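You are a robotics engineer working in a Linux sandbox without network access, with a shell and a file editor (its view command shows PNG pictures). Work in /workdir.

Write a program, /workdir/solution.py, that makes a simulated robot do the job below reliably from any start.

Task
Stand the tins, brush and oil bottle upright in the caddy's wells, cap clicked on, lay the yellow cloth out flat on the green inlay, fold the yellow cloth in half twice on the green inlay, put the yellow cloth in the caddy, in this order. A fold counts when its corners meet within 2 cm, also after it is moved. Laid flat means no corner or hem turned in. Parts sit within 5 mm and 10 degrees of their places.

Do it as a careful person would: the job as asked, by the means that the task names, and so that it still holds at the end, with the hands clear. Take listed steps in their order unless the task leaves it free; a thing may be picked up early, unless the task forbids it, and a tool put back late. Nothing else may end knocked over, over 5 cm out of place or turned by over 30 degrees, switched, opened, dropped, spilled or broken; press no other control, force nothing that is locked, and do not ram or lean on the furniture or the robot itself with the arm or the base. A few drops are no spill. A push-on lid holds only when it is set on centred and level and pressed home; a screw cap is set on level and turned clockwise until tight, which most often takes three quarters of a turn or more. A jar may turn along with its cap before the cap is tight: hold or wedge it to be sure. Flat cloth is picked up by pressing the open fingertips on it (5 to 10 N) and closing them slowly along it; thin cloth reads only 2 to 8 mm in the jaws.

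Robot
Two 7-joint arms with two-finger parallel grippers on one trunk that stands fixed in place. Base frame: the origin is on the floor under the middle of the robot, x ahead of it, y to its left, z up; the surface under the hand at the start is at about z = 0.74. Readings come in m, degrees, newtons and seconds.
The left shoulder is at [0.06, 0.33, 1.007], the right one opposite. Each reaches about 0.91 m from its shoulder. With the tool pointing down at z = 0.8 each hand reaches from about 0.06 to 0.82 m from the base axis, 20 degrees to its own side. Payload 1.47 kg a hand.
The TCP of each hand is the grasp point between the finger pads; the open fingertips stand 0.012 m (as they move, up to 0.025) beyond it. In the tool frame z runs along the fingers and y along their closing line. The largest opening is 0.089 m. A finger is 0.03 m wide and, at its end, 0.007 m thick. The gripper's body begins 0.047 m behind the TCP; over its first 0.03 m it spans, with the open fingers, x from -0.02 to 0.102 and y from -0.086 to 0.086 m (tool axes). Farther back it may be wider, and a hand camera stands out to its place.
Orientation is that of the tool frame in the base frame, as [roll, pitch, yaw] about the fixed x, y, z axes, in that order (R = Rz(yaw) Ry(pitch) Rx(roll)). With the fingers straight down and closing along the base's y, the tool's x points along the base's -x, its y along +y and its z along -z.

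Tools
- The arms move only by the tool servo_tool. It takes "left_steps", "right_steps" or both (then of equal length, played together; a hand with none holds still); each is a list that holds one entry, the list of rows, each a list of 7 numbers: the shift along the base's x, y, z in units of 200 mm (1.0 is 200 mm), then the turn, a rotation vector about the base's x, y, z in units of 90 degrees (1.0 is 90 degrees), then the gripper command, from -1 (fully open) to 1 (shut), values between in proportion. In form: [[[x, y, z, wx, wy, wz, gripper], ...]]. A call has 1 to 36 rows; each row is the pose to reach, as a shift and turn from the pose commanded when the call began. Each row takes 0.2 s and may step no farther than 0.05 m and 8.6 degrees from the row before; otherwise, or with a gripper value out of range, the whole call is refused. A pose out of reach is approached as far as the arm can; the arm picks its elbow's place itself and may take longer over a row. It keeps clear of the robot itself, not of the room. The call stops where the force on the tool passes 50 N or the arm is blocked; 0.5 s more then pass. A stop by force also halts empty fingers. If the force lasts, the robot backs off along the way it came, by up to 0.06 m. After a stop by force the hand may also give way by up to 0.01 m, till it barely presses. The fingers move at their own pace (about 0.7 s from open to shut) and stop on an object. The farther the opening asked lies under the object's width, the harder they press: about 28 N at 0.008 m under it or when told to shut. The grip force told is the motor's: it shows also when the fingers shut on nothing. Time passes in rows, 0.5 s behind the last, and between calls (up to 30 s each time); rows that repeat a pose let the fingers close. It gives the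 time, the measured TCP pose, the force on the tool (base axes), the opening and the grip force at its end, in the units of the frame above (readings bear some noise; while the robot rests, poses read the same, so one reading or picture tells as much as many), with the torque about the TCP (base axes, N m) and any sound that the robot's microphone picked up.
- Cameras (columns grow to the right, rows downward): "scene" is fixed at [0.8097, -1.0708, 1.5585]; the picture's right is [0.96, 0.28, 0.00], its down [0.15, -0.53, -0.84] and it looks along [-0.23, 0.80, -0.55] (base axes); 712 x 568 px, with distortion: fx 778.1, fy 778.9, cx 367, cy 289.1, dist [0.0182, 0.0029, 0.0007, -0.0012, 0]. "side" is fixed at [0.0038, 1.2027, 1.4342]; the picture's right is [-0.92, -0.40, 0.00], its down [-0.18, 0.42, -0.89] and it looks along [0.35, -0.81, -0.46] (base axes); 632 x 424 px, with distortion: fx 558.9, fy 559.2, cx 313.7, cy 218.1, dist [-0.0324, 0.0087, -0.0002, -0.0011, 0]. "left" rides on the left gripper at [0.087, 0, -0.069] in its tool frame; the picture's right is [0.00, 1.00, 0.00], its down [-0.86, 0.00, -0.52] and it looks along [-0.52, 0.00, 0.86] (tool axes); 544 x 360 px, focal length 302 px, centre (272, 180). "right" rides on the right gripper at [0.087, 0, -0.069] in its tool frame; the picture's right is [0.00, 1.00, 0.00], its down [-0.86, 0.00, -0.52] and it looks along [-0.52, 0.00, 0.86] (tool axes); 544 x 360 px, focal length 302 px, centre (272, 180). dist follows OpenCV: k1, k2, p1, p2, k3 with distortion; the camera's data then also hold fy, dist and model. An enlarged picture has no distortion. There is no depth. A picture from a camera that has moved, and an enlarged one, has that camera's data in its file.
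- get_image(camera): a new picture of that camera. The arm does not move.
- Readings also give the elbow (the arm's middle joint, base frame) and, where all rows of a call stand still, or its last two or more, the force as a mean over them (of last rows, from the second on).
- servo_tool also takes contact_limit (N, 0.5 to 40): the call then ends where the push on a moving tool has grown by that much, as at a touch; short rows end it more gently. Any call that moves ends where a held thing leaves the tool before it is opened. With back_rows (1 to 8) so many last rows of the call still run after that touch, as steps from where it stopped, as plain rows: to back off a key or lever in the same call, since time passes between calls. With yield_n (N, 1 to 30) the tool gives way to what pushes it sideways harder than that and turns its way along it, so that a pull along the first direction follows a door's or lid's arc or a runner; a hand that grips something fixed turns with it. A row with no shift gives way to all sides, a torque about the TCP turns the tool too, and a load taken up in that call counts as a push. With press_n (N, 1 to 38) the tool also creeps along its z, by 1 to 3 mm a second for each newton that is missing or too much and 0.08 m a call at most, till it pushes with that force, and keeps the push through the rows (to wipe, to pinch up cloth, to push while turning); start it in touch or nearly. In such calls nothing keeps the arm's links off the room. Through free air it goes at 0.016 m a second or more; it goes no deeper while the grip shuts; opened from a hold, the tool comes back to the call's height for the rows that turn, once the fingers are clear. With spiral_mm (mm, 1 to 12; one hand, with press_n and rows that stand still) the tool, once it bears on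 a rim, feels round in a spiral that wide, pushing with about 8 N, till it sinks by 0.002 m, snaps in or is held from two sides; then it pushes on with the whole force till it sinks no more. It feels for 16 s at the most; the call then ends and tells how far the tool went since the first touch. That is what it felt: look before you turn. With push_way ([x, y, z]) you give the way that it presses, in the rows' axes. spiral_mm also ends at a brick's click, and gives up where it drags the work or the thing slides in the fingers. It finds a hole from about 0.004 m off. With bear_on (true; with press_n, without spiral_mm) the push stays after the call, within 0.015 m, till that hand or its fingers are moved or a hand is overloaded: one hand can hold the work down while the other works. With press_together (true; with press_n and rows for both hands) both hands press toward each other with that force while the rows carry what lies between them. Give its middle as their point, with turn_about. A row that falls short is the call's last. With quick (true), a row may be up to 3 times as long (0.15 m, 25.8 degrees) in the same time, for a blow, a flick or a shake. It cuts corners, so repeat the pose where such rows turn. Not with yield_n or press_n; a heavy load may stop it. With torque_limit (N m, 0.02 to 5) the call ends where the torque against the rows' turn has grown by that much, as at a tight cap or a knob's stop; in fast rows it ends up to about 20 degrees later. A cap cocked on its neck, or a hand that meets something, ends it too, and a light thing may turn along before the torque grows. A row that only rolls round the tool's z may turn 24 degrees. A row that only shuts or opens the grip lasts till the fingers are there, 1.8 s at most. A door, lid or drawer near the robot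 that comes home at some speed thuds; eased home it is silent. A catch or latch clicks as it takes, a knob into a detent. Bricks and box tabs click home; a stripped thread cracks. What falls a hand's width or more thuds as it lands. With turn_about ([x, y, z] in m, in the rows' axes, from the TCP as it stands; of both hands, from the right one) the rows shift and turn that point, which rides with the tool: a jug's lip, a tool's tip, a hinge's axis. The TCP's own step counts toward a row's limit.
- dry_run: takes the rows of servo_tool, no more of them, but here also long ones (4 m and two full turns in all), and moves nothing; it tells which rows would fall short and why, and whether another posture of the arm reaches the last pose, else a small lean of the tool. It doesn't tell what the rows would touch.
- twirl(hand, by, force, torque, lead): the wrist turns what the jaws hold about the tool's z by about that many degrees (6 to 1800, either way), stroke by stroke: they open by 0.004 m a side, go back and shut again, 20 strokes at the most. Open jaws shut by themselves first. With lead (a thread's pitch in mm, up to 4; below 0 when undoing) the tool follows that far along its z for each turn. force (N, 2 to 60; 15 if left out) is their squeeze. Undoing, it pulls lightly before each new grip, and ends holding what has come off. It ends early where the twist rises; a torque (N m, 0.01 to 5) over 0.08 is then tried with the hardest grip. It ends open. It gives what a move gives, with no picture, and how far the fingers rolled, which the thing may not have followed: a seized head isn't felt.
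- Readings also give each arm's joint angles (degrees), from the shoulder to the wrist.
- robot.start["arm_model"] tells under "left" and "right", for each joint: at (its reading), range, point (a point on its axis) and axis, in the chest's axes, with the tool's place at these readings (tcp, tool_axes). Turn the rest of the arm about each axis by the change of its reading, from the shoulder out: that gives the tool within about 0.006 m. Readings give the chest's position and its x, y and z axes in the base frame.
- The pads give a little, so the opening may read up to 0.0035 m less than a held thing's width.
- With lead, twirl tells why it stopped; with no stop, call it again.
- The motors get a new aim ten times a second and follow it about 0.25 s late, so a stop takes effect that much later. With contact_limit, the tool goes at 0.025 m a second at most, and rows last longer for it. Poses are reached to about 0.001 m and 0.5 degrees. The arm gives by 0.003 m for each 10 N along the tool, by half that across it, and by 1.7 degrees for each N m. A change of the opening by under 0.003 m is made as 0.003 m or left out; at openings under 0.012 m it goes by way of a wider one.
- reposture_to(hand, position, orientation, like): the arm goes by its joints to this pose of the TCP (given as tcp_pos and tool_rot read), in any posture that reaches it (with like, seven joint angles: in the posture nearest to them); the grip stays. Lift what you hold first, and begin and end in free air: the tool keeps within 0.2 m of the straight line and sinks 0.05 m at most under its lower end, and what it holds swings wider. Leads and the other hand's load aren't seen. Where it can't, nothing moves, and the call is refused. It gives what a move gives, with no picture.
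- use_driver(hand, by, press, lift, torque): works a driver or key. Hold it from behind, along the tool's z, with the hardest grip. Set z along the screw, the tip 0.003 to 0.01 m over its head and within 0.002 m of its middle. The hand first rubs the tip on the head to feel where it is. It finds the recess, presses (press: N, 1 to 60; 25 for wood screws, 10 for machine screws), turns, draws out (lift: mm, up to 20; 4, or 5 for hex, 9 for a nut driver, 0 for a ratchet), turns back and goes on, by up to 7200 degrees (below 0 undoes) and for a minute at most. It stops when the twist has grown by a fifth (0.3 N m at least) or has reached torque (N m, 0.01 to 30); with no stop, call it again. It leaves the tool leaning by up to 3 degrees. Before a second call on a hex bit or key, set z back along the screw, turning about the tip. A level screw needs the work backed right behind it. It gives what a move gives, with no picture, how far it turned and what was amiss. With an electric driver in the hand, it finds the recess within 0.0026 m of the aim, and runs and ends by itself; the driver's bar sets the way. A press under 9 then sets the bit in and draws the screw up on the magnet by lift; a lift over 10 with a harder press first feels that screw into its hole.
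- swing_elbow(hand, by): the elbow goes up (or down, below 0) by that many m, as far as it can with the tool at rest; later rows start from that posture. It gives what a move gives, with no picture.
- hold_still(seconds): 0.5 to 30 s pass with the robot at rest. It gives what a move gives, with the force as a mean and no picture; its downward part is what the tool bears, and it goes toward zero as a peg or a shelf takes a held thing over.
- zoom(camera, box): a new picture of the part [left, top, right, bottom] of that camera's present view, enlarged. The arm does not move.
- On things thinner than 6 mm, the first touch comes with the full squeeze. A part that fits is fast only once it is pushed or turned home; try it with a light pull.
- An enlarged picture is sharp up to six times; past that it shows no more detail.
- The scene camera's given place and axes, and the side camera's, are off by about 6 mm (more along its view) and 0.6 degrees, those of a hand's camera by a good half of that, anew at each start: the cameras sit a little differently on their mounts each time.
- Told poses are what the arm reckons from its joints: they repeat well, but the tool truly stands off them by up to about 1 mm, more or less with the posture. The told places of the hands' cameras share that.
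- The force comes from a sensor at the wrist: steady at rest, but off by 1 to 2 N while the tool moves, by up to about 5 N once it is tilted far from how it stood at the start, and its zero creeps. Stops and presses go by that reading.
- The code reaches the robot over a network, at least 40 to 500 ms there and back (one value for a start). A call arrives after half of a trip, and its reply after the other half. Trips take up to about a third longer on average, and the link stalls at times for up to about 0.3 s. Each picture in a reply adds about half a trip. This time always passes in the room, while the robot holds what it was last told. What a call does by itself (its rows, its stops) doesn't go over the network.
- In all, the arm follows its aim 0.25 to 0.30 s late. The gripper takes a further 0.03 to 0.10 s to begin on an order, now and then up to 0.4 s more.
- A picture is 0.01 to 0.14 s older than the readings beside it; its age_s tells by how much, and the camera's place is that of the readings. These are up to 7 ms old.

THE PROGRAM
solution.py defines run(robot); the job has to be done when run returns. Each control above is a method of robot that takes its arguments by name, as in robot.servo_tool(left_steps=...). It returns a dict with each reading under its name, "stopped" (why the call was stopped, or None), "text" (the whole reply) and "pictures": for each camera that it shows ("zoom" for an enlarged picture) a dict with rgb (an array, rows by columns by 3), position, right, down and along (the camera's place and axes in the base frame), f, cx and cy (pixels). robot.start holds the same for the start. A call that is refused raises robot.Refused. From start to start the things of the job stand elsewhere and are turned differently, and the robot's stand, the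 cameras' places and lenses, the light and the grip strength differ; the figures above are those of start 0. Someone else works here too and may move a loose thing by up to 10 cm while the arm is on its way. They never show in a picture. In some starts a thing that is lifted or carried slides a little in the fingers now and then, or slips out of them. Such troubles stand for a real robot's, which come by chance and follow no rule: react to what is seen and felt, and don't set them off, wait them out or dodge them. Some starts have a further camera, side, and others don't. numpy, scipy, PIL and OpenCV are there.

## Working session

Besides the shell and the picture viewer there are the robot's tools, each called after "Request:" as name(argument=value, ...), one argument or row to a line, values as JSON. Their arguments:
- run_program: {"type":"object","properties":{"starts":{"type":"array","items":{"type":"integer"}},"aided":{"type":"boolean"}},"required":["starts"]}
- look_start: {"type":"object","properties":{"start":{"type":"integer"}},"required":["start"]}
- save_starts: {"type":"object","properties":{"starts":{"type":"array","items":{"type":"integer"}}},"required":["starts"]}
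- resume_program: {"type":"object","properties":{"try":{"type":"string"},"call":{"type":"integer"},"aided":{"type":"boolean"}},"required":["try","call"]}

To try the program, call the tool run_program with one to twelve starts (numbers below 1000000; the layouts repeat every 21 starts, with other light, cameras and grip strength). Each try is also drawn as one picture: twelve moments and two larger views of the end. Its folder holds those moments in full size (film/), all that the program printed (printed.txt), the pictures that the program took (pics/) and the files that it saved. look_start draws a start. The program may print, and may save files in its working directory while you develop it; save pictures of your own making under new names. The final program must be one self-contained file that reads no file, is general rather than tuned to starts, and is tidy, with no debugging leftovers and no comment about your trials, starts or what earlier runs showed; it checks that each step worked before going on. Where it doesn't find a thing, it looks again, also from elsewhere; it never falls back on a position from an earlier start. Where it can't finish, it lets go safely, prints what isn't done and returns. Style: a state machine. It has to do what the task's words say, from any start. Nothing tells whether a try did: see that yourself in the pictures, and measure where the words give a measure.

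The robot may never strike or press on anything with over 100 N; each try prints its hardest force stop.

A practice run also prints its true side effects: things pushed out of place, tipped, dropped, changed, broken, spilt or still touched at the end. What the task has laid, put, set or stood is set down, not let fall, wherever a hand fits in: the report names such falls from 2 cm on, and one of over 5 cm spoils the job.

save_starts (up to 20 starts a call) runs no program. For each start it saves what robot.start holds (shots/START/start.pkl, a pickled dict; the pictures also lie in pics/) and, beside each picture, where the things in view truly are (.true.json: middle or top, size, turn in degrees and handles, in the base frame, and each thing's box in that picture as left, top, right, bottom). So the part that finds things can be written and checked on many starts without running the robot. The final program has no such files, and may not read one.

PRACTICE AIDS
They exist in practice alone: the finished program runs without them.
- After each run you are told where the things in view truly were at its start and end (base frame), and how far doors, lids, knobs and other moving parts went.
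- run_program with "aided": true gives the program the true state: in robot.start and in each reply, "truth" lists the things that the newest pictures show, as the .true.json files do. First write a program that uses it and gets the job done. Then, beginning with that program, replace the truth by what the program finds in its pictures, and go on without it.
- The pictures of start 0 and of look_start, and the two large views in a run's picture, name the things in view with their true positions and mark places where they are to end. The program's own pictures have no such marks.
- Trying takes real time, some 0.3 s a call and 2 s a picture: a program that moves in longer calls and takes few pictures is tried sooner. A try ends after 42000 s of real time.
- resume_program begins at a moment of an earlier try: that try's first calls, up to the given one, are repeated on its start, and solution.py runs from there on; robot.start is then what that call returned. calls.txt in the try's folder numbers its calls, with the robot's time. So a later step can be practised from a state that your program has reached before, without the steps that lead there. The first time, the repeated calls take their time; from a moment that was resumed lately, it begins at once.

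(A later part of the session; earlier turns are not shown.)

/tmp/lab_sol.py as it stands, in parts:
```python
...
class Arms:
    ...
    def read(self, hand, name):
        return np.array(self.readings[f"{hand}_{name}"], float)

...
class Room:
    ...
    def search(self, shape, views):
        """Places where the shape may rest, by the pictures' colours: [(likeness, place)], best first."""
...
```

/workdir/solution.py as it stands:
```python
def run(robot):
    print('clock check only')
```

```bash
cd /workdir; cat src/40_shapes.py | sed -n 1,158p
```

```text
# ----------------------------------------------------------------------------
# The tins, the brush, the bottle and its cap: turned shapes with coloured bands
# ----------------------------------------------------------------------------

Hold = collections.namedtuple("Hold", "width top aslant across")
RESTING = (0.01, 0.01, 0.0002, 0.001, 0.001, 0.25)
LOOSE = (0.01, 0.01, 0.01, 0.2, 0.2, 0.2)


def standing(axis):
    return abs(axis[2]) > 0.7


def frame_about(axis):
    first = unit(np.cross(axis, [0.3, 0.5, 0.7]))
    return np.stack([first, np.cross(axis, first), axis], 1)


def beyond(excess):
    """The signed distance to a box, from how far a point lies beyond each pair of its faces."""
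    return np.linalg.norm(np.maximum(excess, 0), axis=-1) + np.minimum(excess.max(-1), 0)


class Shape:
    """A solid of revolution. Its profile runs from the middle of the foot to the middle of the top,
    as (height, radius, colour of the stretch that ends there) in mm. Its place is (centre, axis).
    hold gives its width in the jaws and the heights where they take it: from the top, aslant, across."""

    def __init__(self, name, profile, hold):
        self.name = name
        self.hold = hold
        self.length = max(row[0] for row in profile) / 1000
        self.heights = np.array([0] + [row[0] for row in profile]) / 1000 - self.length / 2
        self.radii = np.array([0] + [row[1] for row in profile]) / 1000
        self.colours = [row[2] for row in profile]
        self.radius = self.radii.max()
        ends = list(zip(self.heights, self.radii))
        self.lying_height, self.lying_rise = max(((r * t - u * s) / (t - s), (u - r) / (t - s))
                                                 for s, r in ends if s < 0 for t, u in ends if t > 0)

    def lying(self, yaw):
        """The axis when the shape lies on its side with its top toward the yaw."""
        return unit(at(heading(yaw), self.lying_rise))

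    def resting_axes(self):
        on_end = [UP] if self.length > 2 * self.hold.width else [UP, -UP]
        return on_end + [self.lying(yaw) for yaw in range(0, 360, 15)]

    def stretches(self):
        """Each stretch of the profile: its ends (height, radius), its outward normal and its colour."""
        ends = np.stack([self.heights, self.radii], 1)
        return [(a, b, across(unit(b - a)), colour) for a, b, colour in zip(ends, ends[1:], self.colours)]

    def skin(self):
        """Points of the surface in the shape's own axes, with their normals, areas and colours."""
        out = ring((0, 0, 0), 1, 14)[0]
        rows = []
        for a, b, n, colour in self.stretches():
            count = int(np.ceil(norm(b - a) / 0.007))
            for s, r in np.linspace(a, b, 2 * count + 1)[1::2]:
                rows += [(s * UP + r * o, n[0] * UP + n[1] * o, r * norm(b - a) / count, colour) for o in out]
        return [np.array(column) for column in zip(*rows)]

    def likeness(self, view, centres, axis):
        """How well the picture's colours suit the shape at each centre: 1 is all of it and nothing round it."""
        points, normals, areas, colours = self.skin
        frame = frame_about(axis)
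        facing = normals @ frame.T @ unit(view.position - centres.mean(0))
        beside = points + 0.004 * normals
        rim = ((np.abs(facing) < 0.3)
               & ((np.linalg.norm(beside[:, :2], axis=1) > self.radius) | (np.abs(beside[:, 2]) > self.length / 2)))
        known = np.isin(colours, list(view.colours))
        score = np.zeros(len(centres))
        for offsets, weights, sign in ((points, areas * np.maximum(facing - 0.2, 0), 1), (beside, areas * rim, -0.8)):
            total = (weights * known).sum() + 0.6 * (weights * ~known).sum() + 1e-12
            for colour in set(colours[known & (weights > 0)]):
                chosen = (colours == colour) & (weights > 0)
                values = view.sample(view.colours[colour], centres[:, None] + offsets[chosen] @ frame.T)
                score += sign * values @ weights[chosen] / total
        return score

    def half_height(self, axis):
        return self.length / 2 if standing(axis) else self.lying_height

    def distance(self, place, points):
        """From each point to the cylinders that enclose the shape's stretches."""
        along = (points - place[0]) @ place[1]
        off = np.linalg.norm(points - place[0] - along[..., None] * place[1], axis=-1)
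        along, off = along[..., None], off[..., None]
        return beyond(np.stack([np.maximum(self.heights[:-1] - along, along - self.heights[1:]),
                                off - np.maximum(self.radii[:-1], self.radii[1:])], -1)).min(-1)

    def rims(self, place):
        """Points round the shape's widest cylinder."""
        points = np.vstack([ring(s * self.length * UP, self.radius, 12)[0] for s in (-0.5, -0.17, 0.17, 0.5)])
        return place[0] + points @ frame_about(place[1]).T

    def edges(self, place, eye):
        """Points and tangents of the outline and of the bands' borders, as seen from the eye."""
        centre, axis = place
        height = (eye - centre) @ axis
        toward = eye - centre - height * axis + 1e-6 * np.cross(axis, [0.3, 0.5, 0.7])
        off, toward = norm(toward), unit(toward)
        aside = np.cross(axis, toward)
        points, tangents = [], []
        stretches = self.stretches()
        for (_, (s, r), before, colour), (_, _, after, next_colour) in zip(stretches, stretches[1:]):
            a = np.linspace(0, 2 * np.pi, int(r * 2400) + 8, endpoint=False)
            facing = [n[0] * (height - s) + n[1] * (off * np.cos(a) - r) > 0 for n in (before, after)]
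            convex = before[0] * after[1] - before[1] * after[0] < 0
            a = a[(convex & (facing[0] != facing[1])) | ((colour != next_colour) & facing[0] & facing[1])]
            out = np.outer(np.cos(a), toward) + np.outer(np.sin(a), aside)
            points.append(centre + s * axis + r * out)
            tangents.append(np.cross(axis, out))
        for (s0, r0), (s1, r1), n, _ in stretches:
            cosine = (n[1] * r0 - n[0] * (height - s0)) / (n[1] * off + 1e-12)
            if abs(cosine) < 0.95 and s1 - s0 > 0.003:
                for sign in (-1, 1):
                    out = cosine * toward + sign * np.sqrt(1 - cosine ** 2) * aside
                    p, t = line(s0 * axis + r0 * out, s1 * axis + r1 * out, int((s1 - s0) * 450) + 3)
                    points.append(centre + p[1:-1])
                    tangents.append(t[1:-1])
        return np.vstack(points), np.vstack(tangents)

    def fit(self, place, views, spread=RESTING, slide=0.006, frame=np.eye(3), above=0.0):
        """The place that suits the pictures' edges, and how well. spread tells how free the shift along
        and the turn about the frame's axes are; what lies under the height `above` is hidden."""
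        centre, axis = place

        def turn(x):
            return turning(frame @ x[3:])

        def edges(x, view):
            middle = centre + frame @ x[:3]
            points, tangents = self.edges((middle, turn(x) @ axis), view.position)
            shown = points[:, 2] >= min(above, points[:, 2].max())
            return (points[shown] - middle) @ turn(x), tangents[shown]

        x, share = fit_edges(views, edges, lambda x, _, p: centre + frame @ x[:3] + p @ turn(x).T, spread, slide)
        return (centre + frame @ x[:3], turn(x) @ axis), share


POLISH = Shape("polish tin", [(0, 24, "grey"), (5, 24, "grey"), (30.4, 24, "cream"), (33.5, 24.2, "grey"),
                              (43, 24.2, "red"), (44, 23.2, "red"), (44, 0, "red")], Hold(0.047, 0.027, 0.032, 0.022))
WAX = Shape("wax tin", [(0, 19.7, "grey"), (7.4, 19.7, "grey"), (32.5, 19.7, "yellow"), (35.6, 19.9, "grey"),
                        (44, 19.9, "cream"), (45, 18.9, "cream"), (45, 0, "cream")], Hold(0.039, 0.027, 0.032, 0.022))
BRUSH = Shape("brush", [(0, 6, "blue"), (1, 7.1, "blue"), (52.5, 7.1, "blue"), (64.7, 7.2, "steel"),
                        (81.3, 9.4, "tan"), (87, 8.2, "tan"), (87, 0, "tan")], Hold(0.014, 0.05, 0.051, 0.034))
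BOTTLE = Shape("oil bottle", [(0, 15.6, "yellow"), (22.2, 15.6, "yellow"), (50.8, 15.6, "cream"),
                              (55.3, 15.6, "yellow"), (62.5, 11.8, "yellow"), (67.9, 6, "yellow"), (72.3, 6, "yellow"),
                              (83.6, 2.1, "yellow"), (83.6, 0, "yellow")], Hold(0.03, 0.031, 0.042, 0.03))
CAP = Shape("bottle cap", [(0, 6.3, "hole"), (0, 9, "black"), (21, 9, "black"), (22, 8, "black"), (22, 0, "black")],
            Hold(0.018, 0.008, 0.014, 0.011))
CAP_SEAT = 0.067
PARTS = (POLISH, WAX, BRUSH, BOTTLE, CAP)
```

```bash
cd /workdir; cat > /tmp/acc.py <<'E'
import glob,re,numpy as np
LONG,SHORT=412,297
for pat in ('090','089','087','088','078'):
  for d in sorted(glob.glob(f'/workdir/runs/{pat}_*')):
    try: L=open(d+'/log.txt').read().split('\n')
    except: continue
    st='';prev=''
    for l in L:
        if l.startswith('====='):
            s=l.split()[1]
            if s in('fold_cloth','fold_cloth_again','press_cloth','stow_cloth','spread_cloth','crease_cloth','square_cloth','settle_cloth','smooth_cloth'): prev=s
            st=s
        if 'SHEET' in l and prev in('fold_cloth','fold_cloth_again','press_cloth','stow_cloth'):
            Ls=eval(re.search(r'L (\[.*?\])',l).group(1)); Ws=eval(re.search(r'W (\[.*?\])',l).group(1)); p=eval(re.search(r'pairs (.*)',l).group(1)); a=float(l.split()[3])
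            f=1 if prev=='fold_cloth' else 2
            if f==2 and Ls<Ws: Ls,Ws=Ws,Ls
            l0,w0=209,297 if f==1 else 151.5
            m=np.hypot(2*np.abs(np.subtract(Ls,l0)).max(),f*np.abs(np.subtract(Ws,w0)).max())
            print(d.split('/')[-1],l.split()[1],prev[:12].ljust(12),st[:5],a,Ls,Ws,'misfit',round(m),'true',p[:2] if f==1 else max(p), re.search(r' c (.*) pairs',l).group(1) if f==2 and pat=='090' and 0 else '')
E
python3 /tmp/acc.py | sort -k3,3 -s
cat > /tmp/j.py <<'E'
def run(robot):
    print(robot.start['right_joint angles'], robot.start['right_elbow'], robot.start['right_tool_rot'])
E
cp /tmp/j.py solution.py
```

```text
090_start0 k10 fold_cloth   look_ 0.502 [206, 206] [298, 294] misfit 7 true [6, 15] 
090_start1 k7 fold_cloth   look_ 0.513 [208, 207] [303, 298] misfit 7 true [5, 6] 
090_start1 k23 fold_cloth   look_ 0.51 [208, 207] [297, 301] misfit 6 true [21, 9] 
090_start10 k5 fold_cloth   look_ 0.51 [209, 206] [299, 298] misfit 6 true [4, 9] 
090_start11 k9 fold_cloth   look_ 0.506 [206, 207] [302, 297] misfit 8 true [6, 7] 
090_start13 k9 fold_cloth   look_ 0.511 [208, 207] [299, 299] misfit 4 true [5, 5] 
090_start18 k8 fold_cloth   look_ 0.519 [211, 208] [300, 302] misfit 6 true [15, 5] 
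090_start2 k11 fold_cloth   look_ 0.513 [208, 207] [302, 297] misfit 6 true [9, 18] 
090_start20 k9 fold_cloth   look_ 0.51 [207, 208] [299, 300] misfit 5 true [14, 6] 
090_start5 k9 fold_cloth   look_ 0.512 [209, 209] [299, 297] misfit 2 true [4, 2] 
090_start6 k10 fold_cloth   look_ 0.511 [208, 208] [301, 297] misfit 4 true [6, 8] 
090_start9 k6 fold_cloth   look_ 0.512 [207, 208] [300, 299] misfit 5 true [3, 4] 
078_start24 k21 fold_cloth   look_ 0.516 [209, 209] [302, 298] misfit 5 true [3, 2] 
078_start24 k32 fold_cloth   look_ 0.517 [208, 210] [301, 300] misfit 4 true [11, 6] 
078_start25 k16 fold_cloth   look_ 0.517 [217, 205] [305, 294] misfit 18 true [34, 11] 
078_start25 k25 fold_cloth   look_ 0.514 [209, 209] [299, 300] misfit 3 true [10, 7] 
078_start27 k16 fold_cloth   look_ 0.517 [209, 209] [299, 300] misfit 3 true [7, 5] 
078_start27 k30 fold_cloth   look_ 0.517 [211, 208] [301, 299] misfit 6 true [11, 5] 
078_start28 k14 fold_cloth   look_ 0.51 [207, 206] [303, 298] misfit 8 true [5, 7] 
078_start29 k22 fold_cloth   look_ 0.509 [208, 207] [299, 297] misfit 4 true [3, 3] 
078_start30 k5 fold_cloth   look_ 0.508 [207, 208] [297, 298] misfit 4 true [4, 3] 
078_start30 k30 fold_cloth   look_ 0.505 [207, 206] [299, 294] misfit 7 true [5, 8] 
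078_start32 k8 fold_cloth   look_ 0.512 [211, 206] [299, 297] misfit 6 true [4, 9] 
078_start32 k22 fold_cloth   look_ 0.515 [208, 210] [300, 300] misfit 4 true [20, 22] 
078_start33 k11 fold_cloth   look_ 0.515 [208, 209] [300, 298] misfit 4 true [7, 12] 
078_start33 k26 fold_cloth   look_ 0.509 [208, 209] [298, 296] misfit 2 true [13, 8] 
078_start35 k7 fold_cloth   look_ 0.51 [208, 209] [297, 297] misfit 2 true [8, 6] 
078_start35 k25 fold_cloth   look_ 0.515 [208, 208] [302, 299] misfit 5 true [12, 12] 
078_start35 k36 fold_cloth   look_ 0.506 [208, 206] [298, 297] misfit 6 true [2, 10] 
090_start0 k13 fold_cloth_a look_ 0.255 [210, 200] [153, 150] misfit 18 true 30 
090_start1 k10 fold_cloth_a look_ 0.452 [279, 265] [206, 207] misfit 179 true 278 
090_start10 k8 fold_cloth_a look_ 0.234 [209, 207] [138, 136] misfit 31 true 269 
090_start11 k12 fold_cloth_a look_ 0.259 [211, 206] [149, 154] misfit 8 true 11 
090_start13 k12 fold_cloth_a look_ 0.259 [211, 208] [153, 148] misfit 8 true 12 
090_start18 k11 fold_cloth_a look_ 0.263 [212, 210] [150, 151] misfit 7 true 17 
090_start2 k14 fold_cloth_a look_ 0.261 [211, 208] [150, 151] misfit 5 true 13 
090_start20 k12 fold_cloth_a look_ 0.466 [280, 265] [206, 210] misfit 184 true 280 
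090_start5 k12 fold_cloth_a look_ 0.261 [212, 209] [150, 150] misfit 7 true 11 
090_start6 k13 fold_cloth_a look_ 0.263 [211, 211] [152, 152] misfit 4 true 12 
090_start9 k9 fold_cloth_a look_ 0.26 [210, 209] [151, 150] misfit 4 true 14 
078_start24 k24 fold_cloth_a look_ 0.271 [221, 207] [153, 158] misfit 27 true 18 
078_start25 k28 fold_cloth_a look_ 0.274 [213, 213] [170, 147] misfit 38 true 39 
078_start27 k19 fold_cloth_a look_ 0.265 [220, 209] [149, 154] misfit 23 true 25 
078_start27 k33 fold_cloth_a look_ 0.261 [218, 208] [145, 154] misfit 22 true 22 
078_start28 k17 fold_cloth_a look_ 0.274 [210, 211] [166, 152] misfit 29 true 26 
078_start29 k25 fold_cloth_a look_ 0.271 [210, 210] [163, 151] misfit 23 true 25 
078_start30 k8 fold_cloth_a look_ 0.254 [210, 211] [147, 149] misfit 10 true 16 
078_start30 k33 fold_cloth_a look_ 0.252 [209, 207] [145, 149] misfit 14 true 12 
078_start32 k11 fold_cloth_a look_ 0.267 [209, 210] [148, 162] misfit 21 true 29 
078_start32 k25 fold_cloth_a look_ 0.294 [216, 215] [212, 167] misfit 122 true 104 
078_start33 k14 fold_cloth_a look_ 0.27 [211, 205] [166, 150] misfit 30 true 21 
078_start33 k29 fold_cloth_a look_ 0.257 [207, 206] [150, 151] misfit 7 true 14 
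078_start35 k10 fold_cloth_a look_ 0.269 [210, 208] [150, 164] misfit 25 true 29 
078_start35 k28 fold_cloth_a look_ 0.277 [210, 209] [176, 148] misfit 49 true 49 
090_start0 k14 press_cloth  look_ 0.255 [210, 201] [153, 150] misfit 16 true 30 
090_start11 k13 press_cloth  look_ 0.26 [211, 206] [149, 153] misfit 8 true 11 
090_start13 k13 press_cloth  look_ 0.259 [211, 208] [152, 148] misfit 8 true 11 
090_start18 k12 press_cloth  look_ 0.263 [212, 210] [151, 151] misfit 6 true 15 
090_start2 k15 press_cloth  look_ 0.261 [210, 207] [151, 151] misfit 4 true 11 
090_start5 k13 press_cloth  look_ 0.261 [212, 208] [150, 150] misfit 7 true 11 
090_start6 k14 press_cloth  look_ 0.263 [211, 210] [153, 152] misfit 5 true 13 
090_start9 k10 press_cloth  look_ 0.26 [211, 209] [150, 150] misfit 5 true 14 
078_start27 k34 press_cloth  look_ 0.261 [217, 208] [145, 154] misfit 21 true 22 
078_start30 k9 press_cloth  look_ 0.254 [209, 211] [146, 149] misfit 12 true 16 
078_start30 k34 press_cloth  look_ 0.252 [210, 207] [145, 148] misfit 14 true 11 
078_start32 k12 press_cloth  look_ 0.266 [209, 210] [148, 162] misfit 21 true 29 
078_start33 k30 press_cloth  look_ 0.257 [208, 206] [150, 150] misfit 7 true 13 
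090_start0 k15 stow_cloth   check 0.259 [204, 207] [161, 148] misfit 21 true 21 
090_start11 k14 stow_cloth   check 0.252 [202, 207] [147, 153] misfit 17 true 16 
090_start13 k14 stow_cloth   check 0.242 [200, 207] [149, 141] misfit 28 true 15 
090_start18 k13 stow_cloth   check 0.253 [203, 211] [149, 150] misfit 13 true 22 
090_start2 k16 stow_cloth   check 0.251 [203, 205] [149, 150] misfit 13 true 16 
090_start5 k14 stow_cloth   check 0.256 [204, 209] [148, 152] misfit 12 true 17 
090_start6 k15 stow_cloth   check 0.249 [204, 206] [149, 145] misfit 16 true 10 
090_start9 k11 stow_cloth   check 0.256 [208, 207] [148, 150] misfit 8 true 9 
078_start27 k35 stow_cloth   check 0.244 [205, 212] [135, 152] misfit 34 true 21 
078_start27 k36 stow_cloth   look_ 0.26 [202, 221] [143, 159] misfit 29 true 21 
078_start30 k10 stow_cloth   check 0.247 [205, 211] [141, 150] misfit 22 true 12 
078_start30 k11 stow_cloth   look_ 0.265 [205, 213] [152, 156] misfit 12 true 12 
078_start30 k35 stow_cloth   check 0.242 [203, 202] [141, 149] misfit 25 true 16 
078_start30 k36 stow_cloth   look_ 0.257 [205, 205] [150, 155] misfit 11 true 16 
078_start32 k13 stow_cloth   check 0.262 [207, 207] [148, 163] misfit 23 true 31 
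078_start32 k14 stow_cloth   look_ 0.279 [208, 210] [153, 173] misfit 43 true 31 
078_start33 k31 stow_cloth   check 0.259 [203, 204] [151, 158] misfit 18 true 21 
```

Request:
resume_program(
  try="078_start23",
  call=122,
  aided=true,
)

```text
start 23: the program ran to its end; ended at 243 s after 0 calls; force stops 0; side effects: none; picture: runs/103_start23/film.png
truly, at the start (base frame, m): polish tin middle [0.512, -0.211, 0.762], turned -117.0 degrees; wax tin middle [0.519, -0.338, 0.762], turned 34.0 degrees; oil bottle middle [0.472, -0.4, 0.782], turned -4.0 degrees; dusting brush middle [0.526, -0.093, 0.748], turned -3.0 degrees; black bottle cap middle [0.539, -0.406, 0.749], turned -21.0 degrees; yellow cloth middle [0.761, 0.034, 0.759], its own corners [[0.702, 0.039, 0.741], [0.666, -0.016, 0.762], [0.866, -0.01, 0.742], [0.744, 0.146, 0.744]], 21% lying open; green inlay top [0.738, 0.227, 0.74], turned -90.0 degrees; caddy top [0.698, -0.238, 0.745], turned -90.0 degrees
truly, at the end (base frame, m): polish tin middle [0.609, -0.367, 0.767], turned -117.0 degrees; wax tin middle [0.678, -0.367, 0.767], turned 34.0 degrees; oil bottle middle [0.472, -0.4, 0.782], turned -4.0 degrees; dusting brush middle [0.796, -0.367, 0.789], turned -60.0 degrees; black bottle cap middle [0.539, -0.406, 0.749], turned -21.0 degrees; yellow cloth middle [0.761, 0.034, 0.759], its own corners [[0.702, 0.039, 0.741], [0.666, -0.016, 0.762], [0.866, -0.01, 0.742], [0.744, 0.146, 0.744]], 21% lying open; green inlay top [0.738, 0.227, 0.74], turned -90.0 degrees; caddy top [0.698, -0.238, 0.745], turned -90.0 degrees; caddy middle [0.698, -0.27, 0.753], turned -90.0 degrees; blue t-shirt middle [0.645, 0.382, 0.762], its own corners (two of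 the hem, then the upper outer ends) [[0.594, 0.359, 0.743], [0.649, 0.388, 0.742], [0.677, 0.32, 0.741], [0.601, 0.497, 0.741]], the middle of its top edge [0.69, 0.417, 0.742], 22% lying open
[-67.1, 25.0, 39.3, 108.2, -160.7, -53.5, 77.6] [0.1531, -0.4649, 1.255] [179.6, -30.9, 60.2]
```

```bash
cd /workdir; cat dev/sheets.py | head -30; grep SHEET runs/090_start15/log.txt | cut -c1-250; python3 dev/sheets.py 090_start15:3,4,5,6,7,8,9,13; grep -n -A28 'def smooth' dev/src_ctx14/80_folder.py
```

```text
"montage of the looks of a run: sheets.py RUN k k k"
exec(open('/workdir/dev/ld.py').read())
def plan_of(run,k,cell=0.002):
    f=glob.glob(f'/workdir/runs/{run}/k{k:02d}_*.pkl')[0]; (views,o),t=pickle.load(open(f,'rb'))
    Vs=[]
    for d in views: v=View.__new__(View); v.__dict__.update(d); Vs.append(v)
    plan=Plan((o[0]-0.06,o[1]-0.1),(o[0]+0.54,o[1]+0.46),cell)
    return Vs,plan,o,t
if __name__=='__main__':
    out=[]
    for a in sys.argv[1:]:
        run,ks=a.split(':')
        for k in ks.split(','):
            Vs,plan,o,t=plan_of(run,int(k)); S=Sheet.find(Vs,plan,0.742); im=np.ascontiguousarray(S.picture[...,::-1])
            for c in (t['own_corners'] if t else []): cv2.circle(im,tuple(plan.index(c)[::-1].astype(int)),3,(0,0,255),1)
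            im=np.ascontiguousarray(im[::-1,::-1]); cv2.putText(im,f"{run.split('start')[1]}:{k}",(3,14),0,0.5,(255,255,255),1); out.append(im)
    while len(out)%5: out.append(0*out[0])
    cv2.imwrite('/tmp/a.png',np.vstack([np.hstack(out[i:i+5]) for i in range(0,len(out),5)]))
   SHEET k0 area 0.173 L [181, 171] W [89, 146] short  over [-88, -48, -213] | open 0.19 c [[147, 183, 0], [85, 137, 16], [262, 69, 0], [212, 175, 32]] pairs [73, 190, 79, 121, 162, 134]
   SHEET k1 area 0.233 L [143, 201] W [146, 284] short  over [-146, 30, -178] | open 0.22 c [[257, 245, 4], [225, 214, 5], [222, 29, 1], [145, 60, 0]] pairs [216, 185, 45, 83, 219, 174]
   SHEET k2 area 0.582 L [287, 287] W [373, 373] short  over [-53, -31, -18] | open 0.58 c [[324, 394, 27], [224, 332, 6], [54, 90, 4], [319, 36, 13]] pairs [358, 296, 120, 271, 407, 311]
   SHEET k3 area 0.921 L [409, 407] W [277, 275] short [4, 5, 20, 21, -1, -1, 2, -2] over [-19, -21, -120] | open 0.9 c [[23, 40, 0], [29, 299, 5], [423, 295, 13], [433, 36, 10]] pairs [410, 394, 259, 259, 475, 482]
   SHEET k4 area 0.965 L [415, 410] W [288, 282] short [-3, 1, 10, 13, 3, -1, 0, -4] over [-17, -23, -102] | open 0.95 c [[420, 29, 18], [440, 298, 1], [25, 320, 0], [24, 55, 14]] pairs [397, 416, 270, 265, 491, 482]
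   SHEET k5 area 0.927 L [407, 411] W [280, 275] short [5, 1, 19, 21, -1, -2, 6, 1] over [-26, -8, -122] | open 0.92 c [[33, 20, 0], [27, 283, 2], [421, 300, 13], [438, 37, 12]] pairs [406, 395, 263, 264, 479, 479]
   SHEET k6 area 0.952 L [409, 413] W [291, 277] short [3, -1, 10, 17, 7, -1, 4, -4] over [-23, -4, -124] | open 0.93 c [[426, 34, 15], [423, 298, 16], [25, 291, 0], [37, 25, 15]] pairs [389, 398, 264, 267, 477, 473]
   SHEET k7 area 0.937 L [407, 409] W [281, 279] short [4, 3, 17, 18, -1, -1, 4, 0] over [-27, -7, -115] | open 0.92 c [[39, 19, 0], [28, 285, 0], [420, 306, 13], [447, 42, 10]] pairs [409, 393, 266, 265, 477, 484]
   SHEET k8 area 0.954 L [410, 416] W [289, 276] short [1, -3, 11, 18, 5, -1, 5, -3] over [-24, 1, -124] | open 0.94 c [[433, 35, 16], [424, 298, 15], [25, 281, 0], [44, 15, 15]] pairs [390, 400, 263, 267, 477, 474]
   SHEET k9 area 0.926 L [409, 407] W [275, 278] short [3, 5, 21, 20, -2, -1, 2, -5] over [-28, 17, -120] | open 0.92 c [[57, -6, 0], [28, 257, 0], [419, 301, 13], [463, 44, 10]] pairs [409, 394, 265, 261, 475, 484]
   SHEET k10 area 0.953 L [412, 413] W [289, 276] short [-1, -1, 11, 18, 6, 0, 4, -5] over [-27, 6, -127] | open 0.93 c [[435, 34, 16], [424, 295, 16], [28, 276, 0], [46, 10, 15]] pairs [390, 397, 261, 267, 474, 473]
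   SHEET k11 area 0.423 L [292, 292] W [284, 284] short  over [-82, -3, -106] | open 0.43 c [[114, 12, 0], [106, 144, 16], [84, 277, 13], [319, 287, 12]] pairs [343, 135, 133, 235, 267, 257]
   SHEET k12 area 0.438 L [260, 260] W [383, 383] short  over [-27, -17, -23] | open 0.45 c [[268, 34, 15], [27, 105, 0], [276, 392, 19], [41, 288, 11]] pairs [341, 380, 252, 257, 358, 184]
   SHEET k13 area 0.932 L [413, 409] W [277, 276] short [0, 2, 20, 20, -1, 2, 2, -1] over [-32, 2, -135] | open 0.91 c [[42, 11, 0], [38, 276, 0], [431, 285, 15], [449, 31, 11]] pairs [408, 393, 265, 255, 476, 479]
   SHEET k14 area 0.937 L [407, 405] W [282, 279] short [5, 6, 16, 17, -3, 1, -1, -4] over [-34, -17, -92] | open 0.92 c [[426, 31, 15], [449, 296, 14], [56, 328, 0], [39, 65, 13]] pairs [388, 395, 266, 264, 475, 471]
   SHEET k15 area 0.942 L [415, 406] W [281, 279] short [-2, 5, 16, 17, -1, 0, -1, 0] over [-26, -11, -116] | open 0.93 c [[36, 24, 0], [28, 291, 0], [422, 302, 12], [442, 43, 13]] pairs [407, 394, 267, 260, 476, 483]
```

View /tmp/a.png

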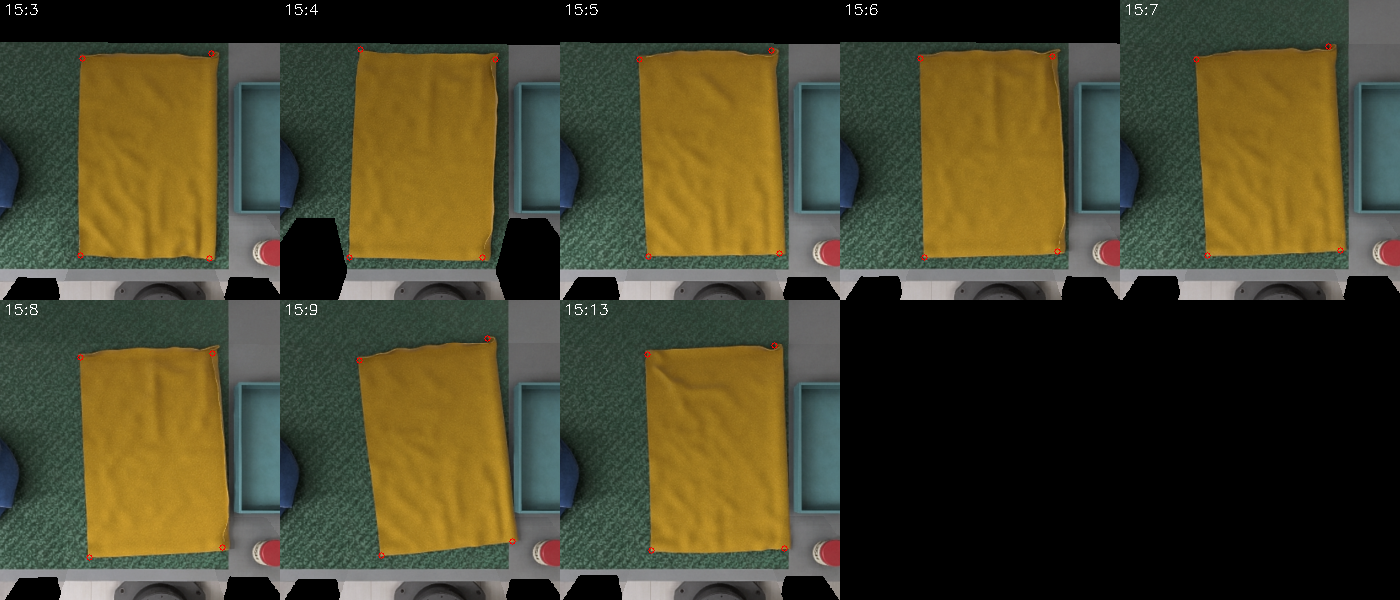

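```bash
cd /workdir; ls runs/090_start15/pics | head -8; ls runs/090_start15/pics | sed 's/^[0-9]*_//' | sort | uniq -c; head -c 600 runs/090_start15/pics/$(ls runs/090_start15/pics | grep json | sed -n 20p); echo; sed -n 20,26p runs/090_start15/calls.txt; grep -n '=====\|SHEET' runs/090_start15/log.txt | sed -n 1,32p | cut -c1-80; awk '/^#/{split($4,a,"real"); s+=a[2]} /SHEET/{print $2, s}' runs/090_start15/log.txt | head -6; cat src/20_camera.py | sed -n 120,209p
```

```text
000_left.json
000_left.png
000_right.json
000_right.png
000_scene.json
000_scene.png
000_side.json
000_side.png
     36 left.json
     36 left.png
      5 right.json
      5 right.png
     27 scene.json
     27 scene.png
      1 side.json
      1 side.png
      6 zoom.json
      6 zoom.png
{"position": [0.8216, -0.7817, 1.9068], "right": [0.9535, 0.3015, 0.0], "down": [0.2335, -0.7384, -0.6326], "along": [-0.1907, 0.6032, -0.7744], "f": 747.5, "cx": 367.0, "cy": 289.1, "fy": 748.3, "dist": [0.0182, 0.0029, 0.0007, -0.0012, 0], "model": "radial", "age_s": 0.107}
20 50.7 s get_image
21 52.5 s servo_tool
22 52.8 s get_image
23 56.3 s servo_tool
24 56.6 s get_image
25 57.7 s servo_tool
26 58.6 s servo_tool
1:===== get_ready None 0
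19:===== find_inlay None 16
32:===== look_at_cloth None 24
38:   SHEET k0 area 0.173 L [181, 171] W [89, 146] short  over [-88, -48, -213] 
39:===== judge_cloth None 28
40:===== spread_cloth None 28
86:===== look_at_cloth None 53
92:   SHEET k1 area 0.233 L [143, 201] W [146, 284] short  over [-146, 30, -178]
93:===== judge_cloth None 57
94:===== spread_cloth None 57
143:===== look_at_cloth None 84
149:   SHEET k2 area 0.582 L [287, 287] W [373, 373] short  over [-53, -31, -18]
150:===== judge_cloth None 88
151:===== spread_cloth None 88
201:===== look_at_cloth None 117
209:   SHEET k3 area 0.921 L [409, 407] W [277, 275] short [4, 5, 20, 21, -1, -1
210:===== judge_cloth None 123
211:===== spread_cloth None 123
252:===== look_at_cloth None 145
259:   SHEET k4 area 0.965 L [415, 410] W [288, 282] short [-3, 1, 10, 13, 3, -1
260:===== judge_cloth None 150
261:===== spread_cloth None 150
299:===== look_at_cloth None 172
307:   SHEET k5 area 0.927 L [407, 411] W [280, 275] short [5, 1, 19, 21, -1, -2
308:===== judge_cloth None 178
309:===== spread_cloth None 178
356:===== look_at_cloth None 203
364:   SHEET k6 area 0.952 L [409, 413] W [291, 277] short [3, -1, 10, 17, 7, -1
365:===== judge_cloth None 209
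366:===== spread_cloth None 209
412:===== look_at_cloth None 233
422:   SHEET k7 area 0.937 L [407, 409] W [281, 279] short [4, 3, 17, 18, -1, -1
k0 68
k1 676
k2 1165
k3 1555
k4 1849
k5 2175
    def index(self, xy):
        return (np.asarray(xy, float)[..., :2] - self.low) / self.cell

    def value(self, image, xy):
        index = np.moveaxis(np.atleast_2d(self.index(xy)), -1, 0)
        return ndimage.map_coordinates(np.asarray(image, np.float32), index, order=1)

    def lay(self, view, z):
        """The picture laid onto the height z, and where it is valid."""
        points = self.points(z)
        return view.sample(view.rgb, points), view.sees(points)


class Eyes:
    """Takes pictures, with each camera's mounting error taken out as far as it is known."""

    def __init__(self, arms):
        self.arms = arms
        self.correction = {}
        self.grey = {}

    def view(self, camera, picture):
        tool = moved(self.arms.pose(camera), opening=self.arms.width(camera)) if camera in HANDS else None
        return View(picture, tool, self.correction.get(camera), self.grey.get(camera))

    def look(self, camera):
        return self.view(camera, self.arms.call("get_image", camera=camera)["pictures"][camera])

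    def zoom(self, camera, whole, points):
        """An enlarged picture of the part of the view `whole` that holds the points."""
        height, width = whole.rgb.shape[:2]
        u = whole.project(points)
        size = np.clip(max(np.ptp(u[:, 0]) / width, np.ptp(u[:, 1]) / height), 1 / 6, 1)
        half = size * np.array([width, height]) / 2
        middle = np.clip((u.min(0) + u.max(0)) / 2, half, np.array([width, height]) - half)
        box = [int(round(v)) for v in (*(middle - half), *(middle + half))]
        return self.view(camera, self.arms.call("zoom", camera=camera, box=box)["pictures"]["zoom"])


def viewing(target, distance, face=0.0, slant=0.0, opening=WIDE):
    """The hand pose whose camera looks at the target; with no slant it looks straight down,
    with a positive one it stands off to the camera's side of the hand."""
    q = pose((0, 0, 0), face, 31.1 - slant, opening)
    frame = axes(q)
    along = frame @ np.array([-0.517, 0.0, 0.856])
    q[:3] = np.asarray(target, float) - distance * along - frame @ CAMERA_MOUNT
    return q


def shares(rgb, blur=0.8):
    """Each colour's share of a pixel's brightness, and that brightness."""
    image = cv2.GaussianBlur(rgb.astype(np.float32), (0, 0), blur) if blur else rgb.astype(np.float32)
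    total = image.sum(-1) + 6
    return image[..., 0] / total, image[..., 1] / total, image[..., 2] / total, total / 3


def ramp(x, low, high):
    return np.clip((x - low) / (high - low), 0, 1)


def usual_grey(rgb):
    """The middle colour of a picture's paler, nearly colourless pixels."""
    r, g, b, light = shares(rgb)
    tint = np.abs(r - g) + np.abs(b - g) + (light < np.percentile(light, 30))
    return np.maximum(np.median(rgb[tint <= np.percentile(tint, 25)], axis=0), 1.0)


def pieces(mask, least=1):
    """The connected pieces of a mask, largest first."""
    count, labels, stats, _ = cv2.connectedComponentsWithStats(mask.astype(np.uint8))
    order = sorted(range(1, count), key=lambda k: -stats[k, cv2.CC_STAT_AREA])
    return [labels == k for k in order[:12] if stats[k, cv2.CC_STAT_AREA] >= least]


def disc(radius):
    return cv2.getStructuringElement(cv2.MORPH_ELLIPSE, (2 * radius + 1, 2 * radius + 1))


def opened(mask, radius):
    return cv2.morphologyEx(mask.astype(np.uint8), cv2.MORPH_OPEN, disc(radius)) > 0


def closed(mask, radius):
    return cv2.morphologyEx(mask.astype(np.uint8), cv2.MORPH_CLOSE, disc(radius)) > 0


def outline(mask):
    """The outer border of a mask as (row, column) points."""
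    borders, _ = cv2.findContours(mask.astype(np.uint8), cv2.RETR_EXTERNAL, cv2.CHAIN_APPROX_NONE)
    return max(borders, key=len)[:, 0, ::-1].astype(float)
```

```bash
cd /workdir; for r in 078 090; do for d in runs/${r}_*; do grep -v '^#.*\(get_image\|zoom\)' $d/log.txt | awk -v d=$d '/=====/{s=$2} /^#/{last=$0} /TROUBLE/{print d, s, substr($0,1,210)}'; done; done | grep -v 'no way was' | cut -c6-; echo; grep -h 'force.*50\|passed\|blocked' runs/078*/log.txt runs/090*/log.txt | grep '^#' | cut -c1-330
```

```text
078_start23 check_part TROUBLE the polish tin does not stand in its place
078_start24 take_part TROUBLE the polish tin has moved
078_start24 spread_cloth TROUBLE the left hand did not arrive (stopped in row 19 (left hand): the force on the tool passed its limit at 53 N (the readings are from after the stop) (hand on the other arm); the commanded pose is now the 
078_start25 carry_part TROUBLE the right hand did not arrive (stopped in row 13 (right hand): the held thing left the tool; the commanded pose is now the measured one)
078_start25 put_part TROUBLE the wax tin does not go home
078_start25 carry_part TROUBLE the right hand did not arrive (stopped in row 6 (right hand): the held thing left the tool; the commanded pose is now the measured one)
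078_start27 carry_part TROUBLE the right hand did not arrive (stopped in row 5 (right hand): the held thing left the tool; the commanded pose is now the measured one)
078_start29 spread_cloth TROUBLE the cloth has slipped out
078_start31 carry_part TROUBLE the right hand did not arrive (stopped in row 10 (right hand): the held thing left the tool; the commanded pose is now the measured one)
078_start32 carry_part TROUBLE the right hand did not arrive (stopped in row 14 (right hand): the held thing left the tool; the commanded pose is now the measured one)
078_start34 spread_cloth TROUBLE the left hand did not arrive (stopped in row 2 (left hand): the arm was blocked (arm near the other arm); the commanded pose is now the measured one)
078_start35 put_part TROUBLE the brush does not go home
078_start35 put_part TROUBLE the brush does not go home
078_start35 take_part TROUBLE the bottle cap has moved
090_start10 spread_cloth TROUBLE the left hand did not arrive (out of reach)
090_start10 look_at_cloth TROUBLE the left hand did not arrive (stopped in row 3 (left hand): the held thing left the tool; the commanded pose is now the measured one)
090_start10 spread_cloth TROUBLE the right hand did not arrive (out of reach)
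090_start10 look_at_cloth TROUBLE the right hand did not arrive (out of reach)
090_start2 spread_cloth TROUBLE the left hand did not arrive (stopped in row 2 (left hand): the arm was blocked (arm near the other arm); the commanded pose is now the measured one)
090_start5 get_ready TROUBLE the right hand did not arrive (stopped in row 11 (right hand): the force on the tool passed its limit at 71 N (the readings are from after the stop); the commanded pose is now the measured one)
090_start6 get_ready TROUBLE the right hand did not arrive (stopped in row 11 (right hand): the held thing left the tool; the commanded pose is now the measured one)

#192 servo_tool t=327.9 real4  n19 L[0.5795, 0.0297, 0.8757][-61, -1, -12] F[-3.4, -0.1, -2.8] w0.0427 g0.0 n19 R[0.6485, -0.083, 0.8737][-36, 0, 7] F[-1.1, -1.2, -4.2] w0.0451 g0.2 | stops so far: 1, the hardest at 53 N stopped in row 19 (left hand): the force on the tool passed its limit at 53 N (the readings are from after th
#746 servo_tool t=1413.0 real6  n5 L[0.7221, 0.1294, 0.7685][-57, 0, 0] F[-0.6, 1.4, 0.6] w0.0204 g0.0 n5 R[0.721, -0.1176, 0.7671][44, 0, 0] F[-0.2, -0.5, 0.2] w0.0199 g0.2 | stops so far: 1, the hardest at 50 N stopped in row 3 (left hand): the force on the tool passed its limit at 50 N (the readings are from after the stop); 
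#711 servo_tool t=1332.9 real10  n2 L[0.7883, -0.0313, 0.7816][-13, 30, -6] F[0.4, 0.2, 1.9] w0.0024 g26.3 n2 R[0.5347, -0.0577, 0.7755][-56, -3, 5] F[0.2, 1.0, -0.6] w0.0032 g27.3 | stops so far: 1 stopped in row 2 (left hand): the arm was blocked (arm near the other arm); the commanded pose is now the measured one
#102 servo_tool t=208.5 real8  n2 L[0.7702, 0.1708, 0.7672][7, 6, 0] F[0.0, -0.3, 0.6] w0.0024 g27.6 n2 R[0.5205, 0.1149, 0.7679][13, 12, 1] F[-0.2, 0.5, 0.0] w0.0024 g27.8 | stops so far: 1 stopped in row 2 (left hand): the arm was blocked (arm near the other arm); the commanded pose is now the measured one
#16 servo_tool t=40.7 real6  n11 R[0.5018, -0.144, 0.7794][35, -1, 0] F[-0.3, -0.2, 0.0] w0.0336 g0.2 | stops so far: 1, the hardest at 71 N stopped in row 11 (right hand): the force on the tool passed its limit at 71 N (the readings are from after the stop); the commanded pose is now the measured one
```

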